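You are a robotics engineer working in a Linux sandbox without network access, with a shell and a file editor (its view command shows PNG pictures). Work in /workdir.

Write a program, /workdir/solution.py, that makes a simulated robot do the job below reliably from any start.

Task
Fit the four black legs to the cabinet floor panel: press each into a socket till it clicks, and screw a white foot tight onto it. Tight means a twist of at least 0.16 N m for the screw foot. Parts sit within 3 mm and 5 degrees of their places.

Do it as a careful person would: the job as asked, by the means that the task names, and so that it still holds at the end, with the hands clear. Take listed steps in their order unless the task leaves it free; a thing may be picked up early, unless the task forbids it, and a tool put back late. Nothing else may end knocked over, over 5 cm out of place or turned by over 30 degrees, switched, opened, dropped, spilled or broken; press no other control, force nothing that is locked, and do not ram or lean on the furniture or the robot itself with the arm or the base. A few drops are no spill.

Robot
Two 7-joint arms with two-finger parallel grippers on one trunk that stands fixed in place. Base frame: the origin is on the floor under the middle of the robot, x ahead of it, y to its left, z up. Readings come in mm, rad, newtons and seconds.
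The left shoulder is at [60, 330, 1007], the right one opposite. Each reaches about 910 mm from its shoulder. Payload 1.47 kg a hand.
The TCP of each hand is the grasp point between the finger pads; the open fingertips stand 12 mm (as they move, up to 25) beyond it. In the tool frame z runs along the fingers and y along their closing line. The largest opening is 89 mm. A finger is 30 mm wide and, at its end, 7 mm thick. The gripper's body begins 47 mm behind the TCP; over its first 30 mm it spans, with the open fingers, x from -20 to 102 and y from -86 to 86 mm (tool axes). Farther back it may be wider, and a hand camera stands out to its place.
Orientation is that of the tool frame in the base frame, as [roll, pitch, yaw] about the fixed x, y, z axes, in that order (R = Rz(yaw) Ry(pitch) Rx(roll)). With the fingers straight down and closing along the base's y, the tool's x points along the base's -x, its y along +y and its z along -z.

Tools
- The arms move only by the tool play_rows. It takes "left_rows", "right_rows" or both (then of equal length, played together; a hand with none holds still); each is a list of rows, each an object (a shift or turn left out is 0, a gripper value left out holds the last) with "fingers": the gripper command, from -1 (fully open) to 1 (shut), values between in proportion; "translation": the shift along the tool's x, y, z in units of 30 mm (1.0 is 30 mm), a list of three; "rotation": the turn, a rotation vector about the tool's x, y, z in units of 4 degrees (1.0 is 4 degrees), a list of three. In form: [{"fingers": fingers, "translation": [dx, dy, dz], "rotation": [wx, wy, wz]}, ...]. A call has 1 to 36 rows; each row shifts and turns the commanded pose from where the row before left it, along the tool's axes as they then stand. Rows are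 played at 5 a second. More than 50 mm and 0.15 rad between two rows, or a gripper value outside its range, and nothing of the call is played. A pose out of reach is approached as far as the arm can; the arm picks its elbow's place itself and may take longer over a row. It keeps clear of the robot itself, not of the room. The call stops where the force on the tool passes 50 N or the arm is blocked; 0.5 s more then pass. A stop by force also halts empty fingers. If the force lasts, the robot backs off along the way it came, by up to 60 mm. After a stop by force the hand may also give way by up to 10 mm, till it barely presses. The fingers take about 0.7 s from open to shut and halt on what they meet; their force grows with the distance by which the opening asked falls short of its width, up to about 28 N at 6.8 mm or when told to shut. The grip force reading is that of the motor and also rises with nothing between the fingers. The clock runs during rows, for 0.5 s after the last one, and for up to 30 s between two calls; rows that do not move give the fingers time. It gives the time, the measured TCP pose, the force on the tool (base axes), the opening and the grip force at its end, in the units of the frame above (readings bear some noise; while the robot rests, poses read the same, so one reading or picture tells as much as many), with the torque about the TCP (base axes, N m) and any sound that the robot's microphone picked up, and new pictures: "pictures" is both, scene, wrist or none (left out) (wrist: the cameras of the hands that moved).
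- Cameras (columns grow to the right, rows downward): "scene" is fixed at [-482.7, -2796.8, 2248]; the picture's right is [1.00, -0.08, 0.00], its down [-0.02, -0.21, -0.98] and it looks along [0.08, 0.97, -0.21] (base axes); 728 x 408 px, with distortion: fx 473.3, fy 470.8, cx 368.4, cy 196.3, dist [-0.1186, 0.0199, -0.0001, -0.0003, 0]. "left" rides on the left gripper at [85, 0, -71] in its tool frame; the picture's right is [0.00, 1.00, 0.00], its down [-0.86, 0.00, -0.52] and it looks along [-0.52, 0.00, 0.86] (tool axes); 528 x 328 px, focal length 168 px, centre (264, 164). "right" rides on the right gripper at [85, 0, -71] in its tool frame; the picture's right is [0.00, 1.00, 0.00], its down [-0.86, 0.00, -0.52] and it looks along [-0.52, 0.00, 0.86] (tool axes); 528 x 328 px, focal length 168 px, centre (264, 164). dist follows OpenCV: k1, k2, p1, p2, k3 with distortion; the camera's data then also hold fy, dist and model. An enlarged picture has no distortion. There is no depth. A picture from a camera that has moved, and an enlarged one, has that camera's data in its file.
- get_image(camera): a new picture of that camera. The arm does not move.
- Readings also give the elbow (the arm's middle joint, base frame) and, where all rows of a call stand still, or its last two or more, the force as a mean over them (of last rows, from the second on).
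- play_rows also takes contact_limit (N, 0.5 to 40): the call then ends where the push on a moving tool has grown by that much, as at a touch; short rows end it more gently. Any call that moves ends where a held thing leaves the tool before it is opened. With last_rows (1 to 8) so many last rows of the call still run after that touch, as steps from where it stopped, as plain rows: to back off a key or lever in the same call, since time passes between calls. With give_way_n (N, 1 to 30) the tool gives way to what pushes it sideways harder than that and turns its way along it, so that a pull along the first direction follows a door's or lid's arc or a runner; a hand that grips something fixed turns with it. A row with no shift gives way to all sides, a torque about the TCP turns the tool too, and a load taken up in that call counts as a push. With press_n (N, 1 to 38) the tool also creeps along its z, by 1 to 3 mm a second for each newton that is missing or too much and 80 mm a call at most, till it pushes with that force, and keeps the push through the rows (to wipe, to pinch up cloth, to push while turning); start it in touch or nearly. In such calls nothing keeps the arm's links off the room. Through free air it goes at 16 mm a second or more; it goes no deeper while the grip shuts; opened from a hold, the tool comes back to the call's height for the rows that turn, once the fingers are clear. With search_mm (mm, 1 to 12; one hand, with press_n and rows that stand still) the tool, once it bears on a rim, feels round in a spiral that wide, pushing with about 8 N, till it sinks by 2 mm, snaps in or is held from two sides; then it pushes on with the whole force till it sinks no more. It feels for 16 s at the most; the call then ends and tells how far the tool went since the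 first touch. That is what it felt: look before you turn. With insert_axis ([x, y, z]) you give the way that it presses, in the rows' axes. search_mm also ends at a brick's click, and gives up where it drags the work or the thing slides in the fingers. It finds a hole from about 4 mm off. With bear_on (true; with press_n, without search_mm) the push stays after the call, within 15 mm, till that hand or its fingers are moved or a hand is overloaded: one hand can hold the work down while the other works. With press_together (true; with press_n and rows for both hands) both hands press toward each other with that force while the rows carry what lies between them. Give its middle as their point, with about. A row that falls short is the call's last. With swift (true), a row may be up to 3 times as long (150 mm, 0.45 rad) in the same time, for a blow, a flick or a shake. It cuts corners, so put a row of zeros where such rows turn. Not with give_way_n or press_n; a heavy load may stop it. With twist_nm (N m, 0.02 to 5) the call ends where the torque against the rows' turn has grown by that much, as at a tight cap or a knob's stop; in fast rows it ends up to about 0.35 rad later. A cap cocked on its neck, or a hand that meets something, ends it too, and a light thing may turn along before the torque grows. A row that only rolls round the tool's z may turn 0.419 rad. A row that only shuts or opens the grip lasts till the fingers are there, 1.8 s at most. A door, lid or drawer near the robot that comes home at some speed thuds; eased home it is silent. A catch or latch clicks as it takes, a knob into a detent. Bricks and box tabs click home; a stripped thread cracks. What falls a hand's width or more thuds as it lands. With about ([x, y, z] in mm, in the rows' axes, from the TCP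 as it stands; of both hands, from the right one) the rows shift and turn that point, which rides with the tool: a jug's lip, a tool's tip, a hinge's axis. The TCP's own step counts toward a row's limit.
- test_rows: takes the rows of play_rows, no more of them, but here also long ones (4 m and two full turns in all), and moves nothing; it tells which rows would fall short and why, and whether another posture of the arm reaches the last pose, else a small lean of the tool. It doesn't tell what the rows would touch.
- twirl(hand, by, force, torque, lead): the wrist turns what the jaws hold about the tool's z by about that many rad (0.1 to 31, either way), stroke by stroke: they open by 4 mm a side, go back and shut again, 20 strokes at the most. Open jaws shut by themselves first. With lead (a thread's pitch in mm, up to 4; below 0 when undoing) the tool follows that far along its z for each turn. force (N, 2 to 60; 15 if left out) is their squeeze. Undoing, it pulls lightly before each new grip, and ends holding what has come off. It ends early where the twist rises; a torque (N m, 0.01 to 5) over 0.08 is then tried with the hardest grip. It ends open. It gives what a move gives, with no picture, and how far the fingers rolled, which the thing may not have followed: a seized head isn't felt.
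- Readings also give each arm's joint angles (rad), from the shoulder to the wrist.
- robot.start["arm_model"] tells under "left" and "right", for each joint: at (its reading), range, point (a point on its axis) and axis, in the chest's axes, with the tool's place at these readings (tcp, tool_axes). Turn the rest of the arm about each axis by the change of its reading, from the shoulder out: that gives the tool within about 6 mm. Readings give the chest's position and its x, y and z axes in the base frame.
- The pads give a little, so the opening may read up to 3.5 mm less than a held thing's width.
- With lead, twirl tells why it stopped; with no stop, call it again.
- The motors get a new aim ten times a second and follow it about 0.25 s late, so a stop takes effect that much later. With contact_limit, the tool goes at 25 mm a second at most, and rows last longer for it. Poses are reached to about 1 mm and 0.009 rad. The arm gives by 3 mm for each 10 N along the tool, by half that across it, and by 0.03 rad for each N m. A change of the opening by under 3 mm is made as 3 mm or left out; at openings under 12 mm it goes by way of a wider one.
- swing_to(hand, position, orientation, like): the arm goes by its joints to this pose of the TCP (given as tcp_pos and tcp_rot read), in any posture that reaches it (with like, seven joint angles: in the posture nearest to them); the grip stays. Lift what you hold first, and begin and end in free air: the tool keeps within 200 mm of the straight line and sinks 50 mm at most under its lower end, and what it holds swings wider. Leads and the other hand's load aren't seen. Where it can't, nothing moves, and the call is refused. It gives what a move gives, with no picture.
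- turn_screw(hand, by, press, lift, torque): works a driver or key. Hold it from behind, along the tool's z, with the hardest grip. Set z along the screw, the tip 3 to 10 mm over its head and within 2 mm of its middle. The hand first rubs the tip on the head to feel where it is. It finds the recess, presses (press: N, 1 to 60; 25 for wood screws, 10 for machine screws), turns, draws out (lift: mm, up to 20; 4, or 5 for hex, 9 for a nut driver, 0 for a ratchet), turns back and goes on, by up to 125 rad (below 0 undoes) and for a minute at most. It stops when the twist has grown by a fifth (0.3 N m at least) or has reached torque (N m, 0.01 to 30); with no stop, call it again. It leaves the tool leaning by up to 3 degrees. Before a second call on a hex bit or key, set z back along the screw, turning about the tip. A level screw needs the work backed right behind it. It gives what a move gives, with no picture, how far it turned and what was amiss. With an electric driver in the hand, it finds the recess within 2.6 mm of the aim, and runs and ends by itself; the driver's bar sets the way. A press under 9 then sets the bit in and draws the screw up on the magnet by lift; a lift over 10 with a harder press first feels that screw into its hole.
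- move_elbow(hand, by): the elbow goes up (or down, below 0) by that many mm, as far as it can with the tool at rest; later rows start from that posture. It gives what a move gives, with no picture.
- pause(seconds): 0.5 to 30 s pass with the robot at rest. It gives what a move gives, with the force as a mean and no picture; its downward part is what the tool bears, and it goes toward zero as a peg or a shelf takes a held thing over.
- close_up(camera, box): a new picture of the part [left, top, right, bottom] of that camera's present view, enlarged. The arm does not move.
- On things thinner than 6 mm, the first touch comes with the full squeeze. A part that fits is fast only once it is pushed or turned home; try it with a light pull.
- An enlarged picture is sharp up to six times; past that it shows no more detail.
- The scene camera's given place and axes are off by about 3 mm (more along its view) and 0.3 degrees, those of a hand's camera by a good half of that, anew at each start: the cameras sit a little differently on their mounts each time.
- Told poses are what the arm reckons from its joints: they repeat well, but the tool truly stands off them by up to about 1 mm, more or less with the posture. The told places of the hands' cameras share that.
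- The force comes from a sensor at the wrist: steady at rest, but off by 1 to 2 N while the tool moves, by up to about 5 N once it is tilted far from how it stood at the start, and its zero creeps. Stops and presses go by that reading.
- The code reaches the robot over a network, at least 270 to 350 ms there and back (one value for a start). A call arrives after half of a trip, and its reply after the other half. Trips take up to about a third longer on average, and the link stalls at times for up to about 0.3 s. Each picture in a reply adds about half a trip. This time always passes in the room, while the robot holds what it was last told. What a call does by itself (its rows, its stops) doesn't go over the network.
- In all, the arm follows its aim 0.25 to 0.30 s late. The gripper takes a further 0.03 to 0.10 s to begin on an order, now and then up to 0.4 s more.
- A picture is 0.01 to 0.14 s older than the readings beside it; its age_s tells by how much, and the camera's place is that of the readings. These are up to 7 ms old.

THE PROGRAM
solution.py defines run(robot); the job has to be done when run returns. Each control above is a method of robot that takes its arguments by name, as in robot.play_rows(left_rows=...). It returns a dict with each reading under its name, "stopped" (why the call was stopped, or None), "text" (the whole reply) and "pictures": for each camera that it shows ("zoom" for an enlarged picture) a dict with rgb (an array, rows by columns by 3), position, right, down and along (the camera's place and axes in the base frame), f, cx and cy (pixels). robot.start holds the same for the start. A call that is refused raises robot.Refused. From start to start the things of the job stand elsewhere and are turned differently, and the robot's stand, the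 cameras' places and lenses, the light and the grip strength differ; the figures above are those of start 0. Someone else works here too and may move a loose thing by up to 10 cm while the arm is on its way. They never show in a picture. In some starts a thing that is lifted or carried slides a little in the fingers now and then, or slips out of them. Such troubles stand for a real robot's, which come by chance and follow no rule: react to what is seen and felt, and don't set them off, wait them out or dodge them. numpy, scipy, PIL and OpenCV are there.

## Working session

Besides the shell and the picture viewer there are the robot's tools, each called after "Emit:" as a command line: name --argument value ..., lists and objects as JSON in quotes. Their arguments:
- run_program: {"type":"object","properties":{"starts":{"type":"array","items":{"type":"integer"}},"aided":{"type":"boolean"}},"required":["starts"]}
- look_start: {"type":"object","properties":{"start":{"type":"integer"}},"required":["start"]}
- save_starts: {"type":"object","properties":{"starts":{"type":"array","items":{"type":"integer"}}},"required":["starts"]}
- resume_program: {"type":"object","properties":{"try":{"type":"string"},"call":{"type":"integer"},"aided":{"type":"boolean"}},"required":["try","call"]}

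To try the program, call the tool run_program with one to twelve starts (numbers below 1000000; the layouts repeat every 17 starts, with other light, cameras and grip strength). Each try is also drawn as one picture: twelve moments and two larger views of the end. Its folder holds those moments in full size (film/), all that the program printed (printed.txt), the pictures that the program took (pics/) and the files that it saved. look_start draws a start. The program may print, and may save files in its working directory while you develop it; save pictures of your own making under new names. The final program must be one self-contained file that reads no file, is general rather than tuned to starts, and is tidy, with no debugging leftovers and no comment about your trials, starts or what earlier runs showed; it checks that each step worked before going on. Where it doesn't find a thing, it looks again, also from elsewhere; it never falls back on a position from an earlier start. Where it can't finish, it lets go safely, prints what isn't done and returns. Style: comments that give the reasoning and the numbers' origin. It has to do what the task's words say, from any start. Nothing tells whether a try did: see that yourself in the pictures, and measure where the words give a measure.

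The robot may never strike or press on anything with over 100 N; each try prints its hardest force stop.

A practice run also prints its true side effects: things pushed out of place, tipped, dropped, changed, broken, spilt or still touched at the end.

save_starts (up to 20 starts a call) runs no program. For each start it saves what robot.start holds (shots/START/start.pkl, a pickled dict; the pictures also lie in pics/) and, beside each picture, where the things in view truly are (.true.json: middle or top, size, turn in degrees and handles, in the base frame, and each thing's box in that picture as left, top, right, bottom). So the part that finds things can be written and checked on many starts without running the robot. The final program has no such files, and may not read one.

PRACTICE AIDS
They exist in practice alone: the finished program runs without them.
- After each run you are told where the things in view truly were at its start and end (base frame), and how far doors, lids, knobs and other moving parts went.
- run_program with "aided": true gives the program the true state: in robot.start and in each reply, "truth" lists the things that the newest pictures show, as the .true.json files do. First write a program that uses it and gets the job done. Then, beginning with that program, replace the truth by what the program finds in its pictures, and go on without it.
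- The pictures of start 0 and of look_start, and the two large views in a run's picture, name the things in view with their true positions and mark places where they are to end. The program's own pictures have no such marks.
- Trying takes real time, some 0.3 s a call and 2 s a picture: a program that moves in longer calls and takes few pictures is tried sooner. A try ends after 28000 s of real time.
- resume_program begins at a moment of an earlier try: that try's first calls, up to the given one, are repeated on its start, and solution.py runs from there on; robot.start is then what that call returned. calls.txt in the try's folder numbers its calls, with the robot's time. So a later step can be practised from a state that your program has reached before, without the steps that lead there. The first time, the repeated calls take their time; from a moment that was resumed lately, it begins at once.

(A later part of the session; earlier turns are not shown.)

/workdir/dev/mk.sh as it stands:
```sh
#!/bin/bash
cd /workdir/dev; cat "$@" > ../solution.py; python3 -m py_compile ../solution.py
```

View /workdir/pics/m.png

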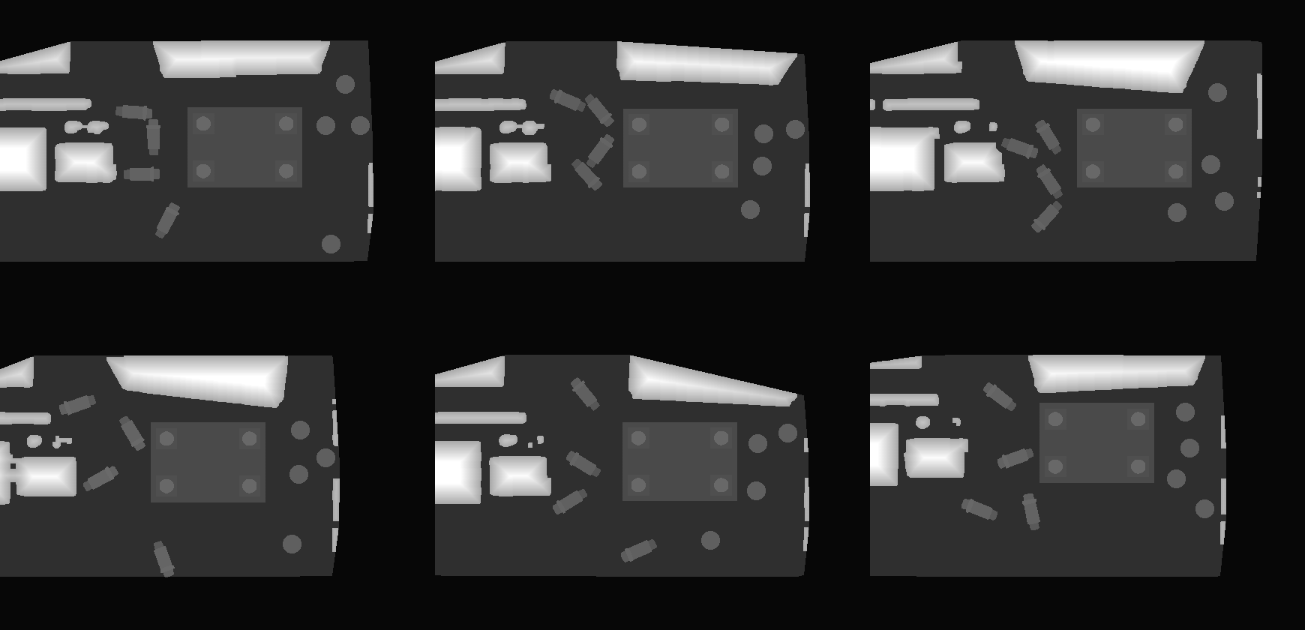

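```bash
cd /workdir; ls; ls src dev runs; cat src/mk.sh; cat src/a_head.py src/b_arm.py
```

```text
__pycache__
data
dev
kin0.py
meas.py
mont.py
pics
runs
shots
show_truth.py
solution.py
src
start0
t_det.py
t_dim.py
t_fit.py
t_mos.py
dev:
base.py
e1.py
e2.py
e3.py
e4.py
e5.py
e6.py
e7.py
kin.py
mk.sh
st.py
t1.py

runs:
002_start2
003_start1
004_start1
005_start1
006_start1
007_start1
008_start1
009_start1
010_start1
011_start1
012_start1
013_start1
014_start2
015_start0
015_start1
015_start2
015_start3
016_start10
016_start11
016_start12
016_start13
016_start14
016_start15
016_start4
016_start5
016_start6
016_start7
016_start8
016_start9
017_start16

src:
a_head.py
b_arm.py
c_vision.py
d2_fits.py
d_bench.py
e_job.py
g1.py
mk.sh
#!/bin/bash
cd /workdir/src; cat "$@" > ../solution.py; python3 -m py_compile ../solution.py
"""Fit four legs to the cabinet floor panel and screw a foot tight onto each.

Lengths are in mm, angles in rad unless a name or comment says degrees, forces in N. Poses are
(position, rotation matrix) in the base frame; most helpers take whole stacks of them.
"""
import functools
import itertools

import cv2
import numpy as np
from scipy.spatial.transform import Rotation

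UP = np.array([0.0, 0.0, 1.0])

# The work and its parts, as measured in enlarged hand-camera pictures and by touch.
BENCH = 740.0                      # height of the bench top
PANEL_TOP = BENCH + 18
PANEL_HALF = np.array([105.0, 152.5])
SOCKETS = np.array([[63, -110.5], [63, 110.5], [-63, -110.5], [-63, 110.5]])  # from its middle
PLATE_TOP, PLATE_HALF = PANEL_TOP + 3, 27.5     # a socket's square black plate
BOSS_TOP, BOSS_RADIUS = PANEL_TOP + 20, 18.0    # the tube on the plate that takes the spigot
LEG_LENGTH, LEG_WIDTH = 94.0, 31.8
LEG_SEAT = PANEL_TOP + 4           # height of the spigot's end once it has clicked
LEG_TOP = LEG_SEAT + LEG_LENGTH
FOOT_HEIGHT, FOOT_WIDTH = 32.0, 47.5
FOOT_LOOSE = LEG_TOP + 25          # top of a foot that has dropped onto the first turn of the thread
FOOT_TIGHT = LEG_TOP + 15          # top of a foot that is screwed home
PITCH = 3.4

# The hand camera's place and axes (right, down, along) in the tool frame, from the robot's data.
CAMERA = np.array([85.0, 0.0, -71.0])
CAMERA_AXES = np.array([[0, 1, 0], [-0.856, 0, -0.517], [-0.517, 0, 0.856]]).T
LOOK_LEAN = np.radians(14)         # centres the part of its view that the fingers leave free
MAX_OPENING = 89.0


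class Trouble(Exception):
    """A step did not go as planned; the caller looks again and starts that step anew."""


# ---------------------------------------------------------------------------------------------
# Geometry
# ---------------------------------------------------------------------------------------------

def unit(v):
    v = np.asarray(v, float)
    return v / np.linalg.norm(v, axis=-1, keepdims=True)


def turn(rotation_vector):
    return Rotation.from_rotvec(rotation_vector).as_matrix()


def turn_vector(rot):
    return Rotation.from_matrix(rot).as_rotvec()


def heading(angle):
    return np.array([np.cos(angle), np.sin(angle), 0.0])


def bearing(v):
    return np.arctan2(v[1], v[0])


def at_height(point, z):
    return np.array([point[0], point[1], z], float)


def frame(z, x):
    """The rotation with this z axis whose x axis is as near to x as can be."""
    z = unit(z)
    x = unit(x - z * (x @ z))
    return np.column_stack([x, np.cross(z, x), z])


def leaning(azimuth, lean):
    """Fingers down, camera towards the azimuth, then the fingertips swung that way by lean."""
    out = heading(azimuth)
    return frame(out * np.sin(lean) - UP * np.cos(lean), out * np.cos(lean) + UP * np.sin(lean))


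def box(xs, ys, zs):
    return np.array(list(itertools.product(xs, ys, zs)), float)


# ---------------------------------------------------------------------------------------------
# The arms: kinematics, shape and moves
# ---------------------------------------------------------------------------------------------

class Chain:
    """Kinematics of one arm after robot.start["arm_model"], for many postures at once."""

    def __init__(self, start, side):
        model = start["arm_model"][side]
        chest, origin = np.array(start["chest axes"]).T, np.array(start["chest position"])
        self.at = np.array(model["at"])
        self.points = np.array(model["point"]) @ chest.T + origin
        self.axes = unit(np.array(model["axis"]) @ chest.T)
        self.tcp = chest @ model["tcp"] + origin
        self.rot = Rotation.from_matrix(chest @ np.array(model["tool_axes"]).T).as_matrix()
        self.shoulder = self.points[1]

    def forward(self, joints):
        """Tool positions and rotations, and each joint's point and axis."""
        n = len(joints)
        rot, shift = np.tile(np.eye(3), (n, 1, 1)), np.zeros((n, 3))
        points, axes = np.empty((n, 7, 3)), np.empty((n, 7, 3))
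        for i in range(7):
            points[:, i] = rot @ self.points[i] + shift
            axes[:, i] = rot @ self.axes[i]
            rot = rot @ turn(np.outer(joints[:, i] - self.at[i], self.axes[i]))
            shift = points[:, i] - rot @ self.points[i]
        return rot @ self.tcp + shift, rot @ self.rot, points, axes

    def solve(self, pos, rot):
        """Elbow-up postures for these poses, and which of them the arm takes with ease.

        Joint 3 stays at zero and joint 7 only spins the tool, so five joints are solved for the
        position and the tool's z axis, and the spin follows.
        """
        joints = np.tile([0, 0.3, 0, 1.8, 0, 1.1, 0.0], (len(pos), 1))
        reach = pos - 200 * rot[:, :, 2] - self.shoulder
        joints[:, 0] = np.arctan2(reach[:, 1], reach[:, 0]) * np.sign(self.axes[0, 2])
        free = [0, 1, 3, 4, 5, 6]
        for _ in range(25):
            p, r, points, axes = self.forward(joints)
            # 300 mm, the length of a link, weighs as much as one radian.
            error = np.hstack([(pos - p) / 300, np.cross(r[:, :, 2], rot[:, :, 2])])
            slope = np.concatenate([np.cross(axes, p[:, None] - points) / 300, axes], 2)[:, free]
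            damping = (1e-4 + 0.05 * (error ** 2).sum(1))[:, None, None] * np.eye(6)
            step = np.linalg.solve(slope @ slope.transpose(0, 2, 1) + damping,
                                   slope @ error[:, :, None])[:, :, 0]
            joints[:, free] += step / np.maximum(1, np.abs(step).max(1, keepdims=True) / 0.4)
        spin = np.arctan2((r[:, :, 1] * rot[:, :, 0]).sum(1), (r[:, :, 0] * rot[:, :, 0]).sum(1))
        joints[:, 6] += spin * np.sign((axes[:, 6] * r[:, :, 2]).sum(1))
        joints[:, 6] = (joints[:, 6] + np.pi) % (2 * np.pi) - np.pi
        # The robot places the elbow itself, so the bounds stay well inside the joints' ranges:
        # the elbow short of straight (0.4), the wrist bent one way only, the spin short of 3.05.
        easy = ((joints > [-2.2, -1.2, -1, 0.72, -2.0, 0.3, -2.6])
                & (joints < [2.2, 1.6, 1, 2.85, 2.0, 2.0, 2.6])).all(1)
        clear_of_trunk = points[:, 5, 0] > 200
        return joints, easy & clear_of_trunk & (np.linalg.norm(error, axis=1) < 3e-3)


def fingertip(opening):
    """How far the fingertips stand beyond the TCP: they swing on links of 55 mm."""
    return np.sqrt(55 ** 2 - (opening / 2 - 9) ** 2) - 30


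def hand_shape(opening):
    """Points on the fingers, and points on the body and camera, in the tool frame."""
    tip, half = fingertip(opening), opening / 2
    profile = [(0, 0), (7, 0), (8, 15), (14, 18), (16, 36), (28, 46), (40, 56)]  # outward, back
    fingers = np.array([[x, side * (half + out), tip - back]
                        for x in (-15, -5, 5, 15) for side in (-1, 1) for out, back in profile])
    body = np.vstack([box([-20, 0, 20], np.linspace(-half - 42, half + 42, 7), [-47, -77]),
                      box([-38, 0, 38], np.linspace(-55, 55, 5), [-80, -115, -150]),
                      box([55, 78, 102], [-17, 0, 17], [-62, -95])])
    return fingers, body


class Arm:
    """One arm. pos and rot are the commanded pose, from which the robot counts the next rows."""

    def __init__(self, robot, side, readings, bench):
        self.robot, self.side, self.readings, self.bench = robot, side, readings, bench
        self.chain, self.lens = Chain(robot.start, side), robot.start["pictures"][side]
        self.pos, self.rot = self.pose()
        self.opening = self.read("grip_width")
        self.held = None        # the part that it carries, in the tool frame
        self.parked = False
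        self.heard = ""

    def read(self, name):
        return np.array(self.readings[f"{self.side}_{name}"], float)

    def pose(self):
        return self.read("tcp_pos"), Rotation.from_euler("xyz", self.read("tcp_rot")).as_matrix()

    def call(self, control, **arguments):
        reply = getattr(self.robot, control)(**arguments)
        self.readings.update(reply)
        self.heard += str(reply.get("heard") or "")
        return reply

    def outward(self, point):
        return bearing(np.subtract(point[:2], self.chain.shoulder[:2]))

    def clearance(self, pos, rot, joints, opening, load=None, margin=0, without=None):
        """Least height of fingers, hand, wrist and load over what stands on the bench."""
        heights = self.bench.heights(without)

        def over(points, radius):
            at = cells(points)
            return (points[..., 2] - widened(heights, radius + margin)[at[..., 0], at[..., 1]]).min(1)

        def placed(shape):
            return pos[:, None] + shape @ rot.transpose(0, 2, 1)

        fingers, body = hand_shape(opening)
        # The wrist and the lower forearm count as balls of 50 mm radius.
        p, _, points, _ = self.chain.forward(joints)
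        elbow, wrist, flange = points[:, 3], points[:, 5], pos - 170 * rot[:, :, 2]
        links = np.stack([wrist, 0.7 * wrist + 0.3 * elbow, 0.4 * wrist + 0.6 * elbow], 1)
        links = np.concatenate([links + (pos - p)[:, None], flange[:, None],
                                flange[:, None] - 77 * rot[:, None, :, 2]], 1)
        # The bulky parts are known less well than the fingers, and get 8 mm to spare.
        gaps = [over(placed(fingers), 2), over(placed(body), 8) - 8, over(links, 50) - 58]
        if load is not None:
            gaps.append(over(placed(load), 2))
        return np.min(gaps, axis=0)

    def rate(self, poses, opening, rise, without=None):
        """For a list of poses that are reached from rise mm above: the clearance at each (-inf
        where out of easy reach), and how far it twists and stretches the arm."""
        pos, rot = np.array([p for p, _ in poses]), np.array([r for _, r in poses])
        joints, easy = self.chain.solve(pos, rot)
        easy &= self.chain.solve(pos + rise * UP, rot)[1]
        gap = self.clearance(pos, rot, joints, opening, without=without)
        strain = (0.5 * joints[:, 4] ** 2 + 0.25 * joints[:, 6] ** 2
                  + 4 * np.maximum(0, 1 - joints[:, 3]) + 4 * np.maximum(0, 0.6 - joints[:, 5]))
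        return np.where(easy, gap, -np.inf), strain

    def choose(self, poses, opening, rise, costs=0.0, without=None):
        """The best of these poses that is in reach and clear."""
        gap, strain = self.rate(poses, opening, rise, without)
        if gap.max() < 0:
            raise Trouble(f"the {self.side} hand has no room or reach near {np.round(poses[0][0])}")
        return poses[np.where(gap >= 0, strain + costs - np.minimum(gap, 15) / 10, np.inf).argmin()]

    def play(self, path, step=40.0, swing=0.13, **limits):
        """Go through a list of poses in rows of at most step and swing; tell why it stopped."""
        rows, pos, rot = [], self.pos, self.rot
        for next_pos, next_rot in path:
            shift, spin = next_pos - pos, turn_vector(rot.T @ next_rot)
            n = int(max(1, np.ceil(np.linalg.norm(shift) / step), np.ceil(np.linalg.norm(spin) / swing)))
            for i in range(n):
                rows.append({"translation": list((rot @ turn(spin * i / n)).T @ shift / n / 30),
                             "rotation": list(np.degrees(spin) / n / 4)})
            pos, rot = next_pos, next_rot
        for first in range(0, len(rows), 36):
            reply = self.call("play_rows", **{f"{self.side}_rows": rows[first:first + 36]}, **limits)
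            if reply["stopped"] or "now the measured one" in reply["text"]:
                self.pos, self.rot = self.pose()
                return reply["stopped"] or "fell short"
        self.pos, self.rot = pos, rot
        return None

    def move(self, pos, rot=None, **limits):
        return self.play([(pos, self.rot if rot is None else rot)], **limits)

    def feel(self, pos, rot=None, force=8):
        """A slow straight move near things, which must not touch any."""
        stopped = self.move(pos, rot, step=5, contact_limit=force)
        if stopped:
            raise Trouble(f"the {self.side} hand was stopped near {np.round(self.pos)}: {stopped}")

    def travel(self, pos, rot):
        """Go to a pose over everything on the bench, ending with a slow descent if it is low.

        The way is a straight line in the joints, so that no joint runs into its limit, and is
        raised wherever it would pass within 20 mm of anything.
        """
        start = self.read("joint angles")
        goal = self.chain.solve(pos[None], rot[None])[0][0]
        share = np.linspace(0, 1, 2 + int(np.abs(goal - start).max() / 0.09))[:, None]
        joints = start + share * (goal - start)
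        p, r, _, _ = self.chain.forward(joints)
        p += (1 - share) * (self.pos - p[0]) + share * (pos - p[-1])
        r[0], r[-1] = self.rot, rot
        load = np.vstack(self.held.pieces())[::4] if self.held else None
        lift = np.maximum(0, 20 - self.clearance(p, r, joints, self.opening, load, margin=20))
        z = p[:, 2] + lift
        # Rise early and sink late, at 45 degrees, since the arm cuts corners.
        run = np.r_[0, np.cumsum(np.linalg.norm(np.diff(p[:, :2], axis=0), axis=1) + 5)]
        p[:, 2] = (z - np.abs(run[:, None] - run)).max(1)
        path = list(zip(p, r))
        stopped = self.play(path[:1] + path)
        if stopped:
            raise Trouble(f"the {self.side} arm was stopped near {np.round(self.pos)}: {stopped}")
        if np.abs(self.read("joint angles") - goal)[[2, 4, 6]].max() > 0.3:
            self.set_elbow()
        if p[-1, 2] - pos[2] > 0.5:
            self.feel(pos)

    def set_elbow(self):
        """The elbow drifts sideways over many moves; put it back where the plans assume it."""
        try:
            self.call("swing_to", hand=self.side, position=list(self.pos),
                      orientation=list(Rotation.from_matrix(self.rot).as_euler("xyz")),
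                      like=list(self.chain.solve(self.pos[None], self.rot[None])[0][0]))
        except self.robot.Refused:
            pass        # the present posture holds the same pose, and every move is checked

    def grip(self, opening):
        """Drive the fingers to an opening (0 squeezes as hard as they can); tell the width."""
        self.call("play_rows", **{f"{self.side}_rows": [{"fingers": 1 - 2 * opening / MAX_OPENING}]})
        self.opening = float(self.read("grip_width"))
        return self.opening

    def look_at(self, point, distance):
        """Bring the camera over a point, or as nearly over it as the arm reaches."""
        poses, tilts = [], np.radians([-20, -10, 0, 10, 20, 30, 40])
        for tilt in tilts:
            rot = leaning(self.outward(point), LOOK_LEAN + tilt)
            ray = leaning(self.outward(point), tilt)[:, 2]
            poses.append((point - distance * ray - rot @ CAMERA, rot))
        self.travel(*self.choose(poses, self.opening, 0, 10 * np.abs(tilts)))

    def picture(self):
        return Picture(self.call("get_image", camera=self.side)["pictures"][self.side])

    def close_up(self, points, spare):
        """An enlarged picture that holds these points with some mm to spare around them."""
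        full = self.lens
        height, width = full["rgb"].shape[:2]
        pos, rot = self.pose()
        seen = (points - pos - rot @ CAMERA) @ rot @ CAMERA_AXES
        pixels = full["f"] * seen[:, :2] / seen[:, 2:] + [full["cx"], full["cy"]]
        half = np.ptp(pixels, axis=0) / 2 + full["f"] * spare / seen[:, 2].mean()
        # Past six times an enlarged picture shows no more.
        half = np.array([width, height]) * np.clip(max(half / [width, height]), 1 / 12, 1 / 2)
        middle = np.clip((pixels.min(0) + pixels.max(0)) / 2, half, [width, height] - half)
        corners = [int(round(v)) for v in (*(middle - half), *(middle + half))]
        return Picture(self.call("close_up", camera=self.side, box=corners)["pictures"]["zoom"])

    def screens(self):
        """What hides things from its camera: the fingers and what they hold."""
        pose = self.pose()
        return finger_pieces(*pose, self.opening) + (self.held.moved(*pose).pieces() if self.held else [])
```

```bash
cd /workdir; cat src/c_vision.py src/d_bench.py src/d2_fits.py
```

```text
# ---------------------------------------------------------------------------------------------
# Exact places: a part's outline is fitted to the edges in an enlarged picture
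# ---------------------------------------------------------------------------------------------

class Picture:
    def __init__(self, shot):
        self.rgb = shot["rgb"].astype(np.float32)
        self.origin = np.array(shot["position"], float)
        self.axes = np.column_stack([shot["right"], shot["down"], shot["along"]])
        self.f, self.centre = shot["f"], np.array([shot["cx"], shot["cy"]]) - 0.5

    def project(self, points):
        seen = (points - self.origin) @ self.axes
        return self.f * seen[..., :2] / np.maximum(seen[..., 2:], 1) + self.centre

    def mask(self, pieces):
        """The pixels that these convex pieces cover."""
        mask = np.zeros(self.rgb.shape[:2], np.float32)
        for piece in pieces:
            hull = cv2.convexHull(np.clip(self.project(piece), -2000, 2000).astype(np.float32))
            cv2.fillConvexPoly(mask, np.round(hull * 8).astype(np.int32), 1, shift=3)
        return mask


def sample(image, pixels, outside=0):
    """The image's values at an array (a x b x 2) of pixel positions."""
    return cv2.remap(image, pixels.astype(np.float32), None, cv2.INTER_LINEAR, borderValue=outside)


def lathe(base, axis, *profile):
    """Points of a turned piece; the profile is pairs of (distance along the axis, radius)."""
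    u = unit(np.cross(axis, np.eye(3)[np.argmin(np.abs(axis))]))
    angles = np.linspace(0, 2 * np.pi, 32, endpoint=False)[:, None]
    ring = np.cos(angles) * u + np.sin(angles) * np.cross(axis, u)
    return np.vstack([base + s * axis + radius * ring for s, radius in profile])


def leg_pieces(tip, axis):
    """Spigot, collar, body and thread of a leg, from the spigot's end along the axis."""
    return [lathe(tip, axis, (0, 10.7), (2, 12.8), (16, 12.8)),
            lathe(tip, axis, (16, 18.3), (20.5, 18.3), (23, 15.7)),
            lathe(tip, axis, (23, 15.7), (77, 15.7)),
            lathe(tip, axis, (77, 11.3), (92, 11.3), (LEG_LENGTH, 10))]


def socket_pieces(middle, yaw):
    """Plate and boss of a socket; middle is that of the plate's top."""
    sides = [-PLATE_HALF, PLATE_HALF]
    return [middle + box(sides, sides, [-3, 0]) @ turn(yaw * UP).T,
            lathe(middle, UP, (0, BOSS_RADIUS), (BOSS_TOP - PLATE_TOP, BOSS_RADIUS))]


def foot_pieces(top, axis):
    """Rim and hub of a foot; the axis points out of its pad."""
    return [lathe(top, axis, (0, 22.5), (-2, 24), (-9, 24)), lathe(top, axis, (-9, 18), (-FOOT_HEIGHT, 17))]


def pad_pieces(top, axis):
    """The dark pad on a foot."""
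    return [lathe(top, axis, (0, 19.0))]


def finger_pieces(pos, rot, opening):
    fingers = hand_shape(opening)[0]
    return [pos + fingers[side * fingers[:, 1] >= 0] @ rot.T for side in (-1, 1)]


def outline(picture, pieces, hidden, spacing):
    """Evenly spaced places on the visible outline of the pieces' union, and their normals.

    A place is a row of weights on the pieces' points, so that it moves along with them.
    """
    pixels = picture.project(np.vstack(pieces))
    weights, normals, first = [], [], 0
    for piece in pieces:
        hull = first + cv2.convexHull(pixels[first:first + len(piece)].astype(np.float32),
                                      returnPoints=False)[:, 0]
        sides = pixels[np.roll(hull, -1)] - pixels[hull]
        run = np.r_[0, np.cumsum(np.linalg.norm(sides, axis=1))]
        at = np.arange(spacing / 2, run[-1], max(spacing, run[-1] / 400))
        side = np.searchsorted(run, at) - 1
        share = (at - run[side]) / np.diff(run)[side]
        rows = np.zeros((len(at), len(pixels)))
        rows[np.arange(len(at)), hull[side]] = 1 - share
        rows[np.arange(len(at)), np.roll(hull, -1)[side]] = share
        weights.append(rows)
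        normals.append(unit(sides[side]) @ [[0, -1], [1, 0]])
        first += len(piece)
    weights, normals = np.vstack(weights), np.vstack(normals)
    beyond = (weights @ pixels + 2.5 * normals)[None]
    free = sample(np.maximum(picture.mask(pieces), hidden), beyond, outside=1)[0] < 0.3
    return weights[free], normals[free]


def fit(picture, model, spreads, ranges, screens=(), sign=1):
    """Fit the outline of a part that is darker than its ground (lighter with sign -1).

    model(change) gives the part's convex pieces for a change of its pose parameters, spreads
    says how far each may be off, and ranges lists the changes of each that are tried before the
    fine fit. Screens are pieces that hide it. Gives the change and the share of the outline
    that lies on an edge in the end.
    """
    change = np.zeros(len(spreads))
    middle = np.vstack(model(change)).mean(0)
    scale = picture.f / np.linalg.norm(middle - picture.origin)          # pixels to the mm
    hidden = cv2.dilate(picture.mask(screens), np.ones((int(3 * scale) | 1,) * 2, np.uint8))
    grey = picture.rgb.mean(2)

    def gradient(blur):
        """Scaled so that a step edge reads its height as a share of the brightness there."""
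        smooth = cv2.GaussianBlur(grey, (0, 0), blur)
        slopes = [cv2.Sobel(smooth, -1, dx, 1 - dx) / 8 for dx in (1, 0)]
        level = cv2.GaussianBlur(grey, (0, 0), 3 * blur) + 15
        return sign * np.dstack(slopes) * (2.5 * np.hypot(blur, 1) / level)[..., None]

    def contrast(field, pixels, normals):
        g = sample(field, pixels)
        return (g * normals).sum(-1) - 0.5 * np.abs((g[..., ::-1] * normals * [1, -1]).sum(-1))

    def places():
        """The outline's pixels, their normals, and how they move with each parameter."""
        weights, normals = outline(picture, model(change), hidden, 1.2 * scale)
        steps = np.vstack([np.zeros(len(spreads)), np.diag(spreads) * 0.01])
        pixels = np.array([weights @ picture.project(np.vstack(model(change + s))) for s in steps])
        return pixels[0], normals, (pixels[1:] - pixels[0]) / (0.01 * np.reshape(spreads, (-1, 1, 1)))

    pixels, normals, moves = places()
    if len(pixels) < 30:
        return change, 0.0
    trials = np.array(list(itertools.product(*ranges)))
    found = contrast(gradient(max(1, 0.9 * scale)), pixels + np.tensordot(trials, moves, 1), normals)
    change = trials[np.clip(found, -0.1, 0.35).mean(1).argmax()].astype(float)

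    field = gradient(max(0.9, 0.25 * scale))
    for window in (3, 2.5, 2, 1.5, 1.2, 1.2):
        pixels, normals, moves = places()
        if len(pixels) < 30:
            return change, 0.0
        offsets = np.linspace(-window, window, 31)
        found = contrast(field, pixels + offsets[:, None, None] * scale * normals, normals)
        best = (found * (1 - 0.5 * (offsets[:, None] / window) ** 2)).argmax(0).clip(1, 29)
        low, peak, high = (found[best + k, np.arange(len(best))] for k in (-1, 0, 1))
        miss = offsets[best] + window / 15 * np.clip((high - low) / (4 * peak - 2 * (low + high) + 1e-6), -2, 2)
        slope = (moves * normals).sum(-1).T / scale
        step = np.zeros(len(spreads))
        for _ in range(4):
            # Faint edges and those far from the rest count less; an edge is good to about 0.4 mm.
            rest = miss - slope @ step
            weight = np.clip(peak / 0.3, 0, 1) ** 2 / (1 + (rest / (0.25 * window)) ** 2) ** 2 / 0.4 ** 2
            step = np.linalg.solve(slope.T * weight @ slope + np.diag(np.power(spreads, -2.0)),
                                   slope.T * weight @ miss - change * np.power(spreads, -2.0))
        change += step
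    return change, float(np.mean((peak > 0.08) & (np.abs(rest) < 0.7)))


def span(limit, step):
    return np.linspace(-limit, limit, 2 * int(np.ceil(limit / step)) + 1)


# ---------------------------------------------------------------------------------------------
# Rough places: pictures from above are merged into a map of the bench
# ---------------------------------------------------------------------------------------------

CELL = 2.0
MAP_ORIGIN = np.array([160.0, -700.0])      # the map holds all that the arms can reach
GRID = MAP_ORIGIN + CELL * np.dstack(np.meshgrid(np.arange(480), np.arange(720), indexing="ij"))
FREE_ROWS = 174                             # the fingers hide a hand camera's rows below this


def on_plane(z):
    return np.dstack([GRID, np.full(GRID.shape[:2], z)])


def tints(picture):
    """Log brightness, red against blue and green against both, each less the bench's own.

    The bench's colour is the most frequent one, which cancels exposure and colour cast.
    """
    red, green, blue = np.log(cv2.GaussianBlur(picture.rgb, (0, 0), 0.6) + 10).transpose(2, 0, 1)
    image = np.dstack([(red + green + blue) / 3, red - blue, green - (red + blue) / 2])
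    pixels = picture.project(on_plane(BENCH)[::3, ::3])
    values = sample(image[:FREE_ROWS], pixels, outside=(np.nan,) * 3).reshape(-1, 3)
    values = values[np.isfinite(values[:, 0])]
    counts, edges = np.histogram(values[:, 1], np.arange(-1, 1, 0.02))
    usual = edges[np.convolve(counts, np.ones(5), "same").argmax()] + 0.01
    return image - np.median(values[np.abs(values[:, 1] - usual) < 0.05], axis=0)


def overhead(pictures, z):
    """The tints on the plane at height z: in each cell the median of the three steepest views.

    What lies in that plane agrees between the views; the hand's shadow and tall things do not.
    """
    layers, slants = [], []
    for picture in pictures:
        layer = sample(tints(picture)[:FREE_ROWS], picture.project(on_plane(z)), outside=(np.nan,) * 3)
        layers.append(layer)
        slants.append(np.where(np.isfinite(layer[..., 0]),
                               np.linalg.norm(GRID - picture.origin[:2], axis=2), np.inf))
    a, b, c = np.take_along_axis(np.array(layers), np.argsort(slants, axis=0)[:3, ..., None], 0)
    median = np.maximum(np.minimum(a, b), np.minimum(np.maximum(a, b), c))
    return np.where(np.isnan(median), a, median)


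def patch(shape, reach, yaw=0.0):
    """A filter that takes the mean over the cells where shape(u, v) holds, u along the yaw."""
    x, y = np.meshgrid(*[CELL * np.arange(-reach // CELL, reach // CELL + 1)] * 2, indexing="ij")
    inside = shape(x * np.cos(yaw) + y * np.sin(yaw), y * np.cos(yaw) - x * np.sin(yaw))
    return (inside / inside.sum()).astype(np.float32)


def mean_over(image, shape, reach, yaw=0.0):
    return cv2.filter2D(image, -1, patch(shape, reach, yaw))


def peaks(scores, least, apart):
    """(place, layer) of the best cells of a stack of score maps, the best first."""
    score, layer, found = scores.max(0), scores.argmax(0), []
    while score.max() > least:
        cell = np.unravel_index(score.argmax(), score.shape)
        found.append((GRID[cell], layer[cell]))
        score[np.linalg.norm(GRID - GRID[cell], axis=2) < apart] = 0
    return found


def find_panel(tint):
    """The panel's middle and yaw: a wooden oblong with four dark squares, or None."""
    wood, light = np.clip(tint[..., 1] / 0.3, 0, 1), np.clip(tint[..., 0], -0.6, 0.3)

    def from_socket(u, v):
        return np.maximum(np.abs(np.abs(u) - SOCKETS[1, 0]), np.abs(np.abs(v) - SOCKETS[1, 1]))

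    def from_edge(u, v):
        return np.maximum(np.abs(u) - PANEL_HALF[0], np.abs(v) - PANEL_HALF[1])

    def score(yaw):
        board = patch(lambda u, v: (from_edge(u, v) < 0) & (from_socket(u, v) > 30), 200, yaw)
        around = patch(lambda u, v: np.abs(from_edge(u, v) - 8) < 6, 200, yaw)
        plates = patch(lambda u, v: from_socket(u, v) < PLATE_HALF - 1, 200, yaw)
        rims = patch(lambda u, v: np.abs(from_socket(u, v) - 35) < 6, 200, yaw)
        return np.minimum(cv2.filter2D(wood, -1, board - around), cv2.filter2D(light, -1, rims - plates))

    rough = max(np.radians(np.arange(-90, 90, 5)), key=lambda yaw: score(yaw).max())
    yaws = rough + np.radians(np.arange(-4, 5))
    found = peaks(np.array([score(yaw) for yaw in yaws]), 0.35, 2000)
    return (found[0][0], yaws[found[0][1]]) if found else None


def colourless(tint):
    """1 where a cell is black, grey or white, which reads about 0.15 redder than the bench."""
    return np.clip(2 - np.hypot(tint[..., 1] - 0.16, tint[..., 2]) / 0.07, 0, 1)


def find_legs(tint, where):
    """Middles and yaws (either way round) of dark, colourless bars of a leg's size."""
    # Shadows are dark too and a leg's gloss is not, so the tint counts for more than darkness.
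    light = tint[..., 0]
    leg = (0.65 * colourless(tint) * (light < 0.1) + 0.35 * np.clip(-light / 0.6, 0, 1)) * where
    yaws = np.radians(np.arange(0, 180, 7.5))
    scores = [cv2.filter2D(leg, -1, patch(lambda u, v: (np.abs(u) < 46) & (np.abs(v) < 14), 64, yaw)
                           - patch(lambda u, v: np.abs(np.maximum(np.abs(u) - 53, np.abs(v) - 24)) < 4, 64, yaw))
              for yaw in yaws]
    return [(place, yaws[layer]) for place, layer in peaks(np.array(scores), 0.38, 36)]


def find_feet(tint):
    """Middles of light rings round a dark pad."""
    light = tint[..., 0]
    quarters = [mean_over(light, lambda u, v: (np.abs(np.hypot(u, v) - 21.5) < 2) & (u >= np.abs(v)), 26, yaw)
                for yaw in np.radians([0, 90, 180, 270])]
    score = np.min(quarters, axis=0) - np.maximum(mean_over(light, lambda u, v: np.hypot(u, v) < 16, 26), -0.7)
    score *= mean_over(colourless(tint), lambda u, v: np.hypot(u, v) < 22, 26)
    return [place for place, _ in peaks(score[None], 0.28, 40)]


def cells(points):
    """Map rows and columns of points; those off the map count as on its border."""
    return np.clip(np.round((points[..., :2] - MAP_ORIGIN) / CELL).astype(np.int32), 0, np.array(GRID.shape[:2]) - 1)


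def footprint(points):
    mask = np.zeros(GRID.shape[:2], np.uint8)
    cv2.fillConvexPoly(mask, cv2.convexHull(np.ascontiguousarray(cells(points)[:, ::-1])), 1)
    return mask


def widened(image, radius):
    """Each cell takes the highest value within the radius (an octagon, for speed)."""
    steps = int(round(radius / CELL))
    square = int(round(0.41 * steps))
    image = cv2.dilate(image, np.ones((2 * square + 1,) * 2, np.uint8))
    return cv2.dilate(image, cv2.getStructuringElement(cv2.MORPH_CROSS, (3, 3)), iterations=steps - square)


class Part:
    """A loose leg (point: the spigot's end) or foot (point: the pad's middle) and its axis."""

    def __init__(self, kind, point, axis):
        self.kind, self.point, self.axis = kind, point, axis

    @classmethod
    def lying_leg(cls, middle, yaw, floor):
        # It rests on the collar and the body's far end, so the thread is 3 degrees down.
        axis = unit(heading(yaw) - 0.05 * UP)
        return cls("leg", at_height(middle, floor + 17) - axis * LEG_LENGTH / 2, axis)

    @property
    def middle(self):
        return self.point + self.axis * (LEG_LENGTH / 2 if self.kind == "leg" else -FOOT_HEIGHT / 2)

    def pieces(self):
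        return (leg_pieces if self.kind == "leg" else foot_pieces)(self.point, self.axis)

    def moved(self, pos, rot):
        """The part in the base frame, if it is given in that of a tool with this pose."""
        return Part(self.kind, pos + rot @ self.point, rot @ self.axis)

    def seen_from(self, pos, rot):
        return self.moved(-rot.T @ pos, rot.T)


class Bench:
    """What is known to stand on the bench."""

    def __init__(self):
        self.clutter = np.full(GRID.shape[:2], BENCH + 150, np.float32)     # until it has been seen
        self.top = np.zeros(GRID.shape[:2], np.uint8)                       # the bench's extent
        self.middle, self.yaw = None, 0.0                                   # the panel's pose
        self.tops = [BOSS_TOP] * 4                                          # height at each socket
        self.parts = []

    def on_panel(self, offset, z):
        return at_height(self.middle, z) + np.r_[offset, 0] @ turn(self.yaw * UP).T

    def socket(self, index):
        return self.on_panel(SOCKETS[index], PLATE_TOP)

    def panel_cells(self):
        return footprint(np.array([self.on_panel(PANEL_HALF * corner, 0)
                                   for corner in itertools.product((-1, 1), repeat=2)]))

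    def floor(self, point):
        """Height of the surface under a loose part."""
        return PANEL_TOP if self.panel_cells()[tuple(cells(point))] else BENCH

    def update(self, pictures):
        """Take the panel, the feet and the clutter from these pictures; give likely legs."""
        tint = overhead(pictures, PANEL_TOP)
        bare = (np.hypot(tint[..., 1], tint[..., 2]) < 0.06) & (tint[..., 0] < 0.5)
        tint = np.nan_to_num(tint).astype(np.float32)
        panel = find_panel(tint)
        if panel is None:
            raise Trouble("the panel is not to be seen")
        # The panel looks the same after half a turn: the sockets keep their numbers.
        self.middle, self.yaw = panel[0], self.yaw + (panel[1] - self.yaw + np.pi / 2) % np.pi - np.pi / 2

        solid = cv2.morphologyEx(bare.astype(np.uint8), cv2.MORPH_OPEN, np.ones((7, 7), np.uint8))
        _, labels, stats, _ = cv2.connectedComponentsWithStats(solid)
        self.top = footprint(GRID[labels == 1 + stats[1:, cv2.CC_STAT_AREA].argmax()])
        rims = np.nan_to_num(overhead(pictures, BENCH + FOOT_HEIGHT)).astype(np.float32)
        sockets = np.array([self.socket(i)[:2] for i in range(4)])
        self.parts = [Part("foot", at_height(place, self.floor(place) + FOOT_HEIGHT), UP)
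                      for place in find_feet(rims)
                      if self.top[tuple(cells(place))] and np.linalg.norm(sockets - place, axis=1).min() > 40]
        taken = [footprint(np.vstack(pieces)) for pieces in [part.pieces() for part in self.parts]
                 + [socket_pieces(self.socket(i), self.yaw) for i in range(4)]]
        self.foreign = (~bare * self.top * (1 - widened(self.panel_cells(), 8))).astype(np.uint8)
        return find_legs(tint, self.top * (1 - widened(np.max(taken, axis=0), 6)))

    def map_clutter(self):
        """Whatever else stands on the bench counts as 80 mm high at its edge, as the pipe stubs
        are, and as rising inward at 48 degrees, as the leaning instruction cards do."""
        foreign = self.foreign.copy()
        for part in self.parts:
            foreign[widened(footprint(np.vstack(part.pieces())), 14) > 0] = 0
        for step, size in ((cv2.MORPH_OPEN, 5), (cv2.MORPH_CLOSE, 7)):
            foreign = cv2.morphologyEx(foreign, step, np.ones((size, size), np.uint8))
        depth = CELL * cv2.distanceTransform(foreign, cv2.DIST_L2, 3)
        self.clutter = (BENCH + foreign * (80 + np.minimum(1.1 * depth, 100))).astype(np.float32)

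    def heights(self, without=None):
        """The height of the highest thing in each cell."""
        heights = self.clutter.copy()
        if self.middle is None:
            return heights
        pieces = [piece for part in self.parts if part is not without for piece in part.pieces()]
        for index, top in enumerate(self.tops):
            pieces += socket_pieces(self.socket(index), self.yaw)
            if top > BOSS_TOP and without != index:
                radius = FOOT_WIDTH / 2 if top > LEG_TOP + 5 else BOSS_RADIUS
                pieces.append(lathe(at_height(self.socket(index), top), UP, (0, radius)))
        for mask, z in [(self.panel_cells(), PANEL_TOP)] + [(footprint(p), p[:, 2].max()) for p in pieces]:
            np.maximum(heights, np.float32(z), out=heights, where=mask > 0)
        return heights


def fit_lying_leg(picture, guess, lengthwise, across, screens):
    """A lying leg within so many mm of a guess, and the share of its outline that fits."""
    yaw = bearing(guess.axis)

    def place(change):
        axis = turn(change[3] * UP) @ guess.axis
        return Part("leg", guess.middle + turn(yaw * UP) @ change[:3] - axis * LEG_LENGTH / 2, axis)

    change, share = fit(picture, lambda change: place(change).pieces(), [lengthwise, across, 1.5, 0.2],
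                        [span(lengthwise, 1.5), span(across, 1.5), [0], span(0.2, 0.05)], screens)
    return place(change), share


def fit_pad(picture, guess, screens):
    """An upright foot within 12 mm of a guess, and the share of its pad's outline that fits."""
    change, share = fit(picture, lambda change: pad_pieces(guess.point + change, UP), [10, 10, 5],
                        [span(12, 1.5), span(12, 1.5), span(9, 1.5)], screens)
    return Part("foot", guess.point + change, UP), share
```

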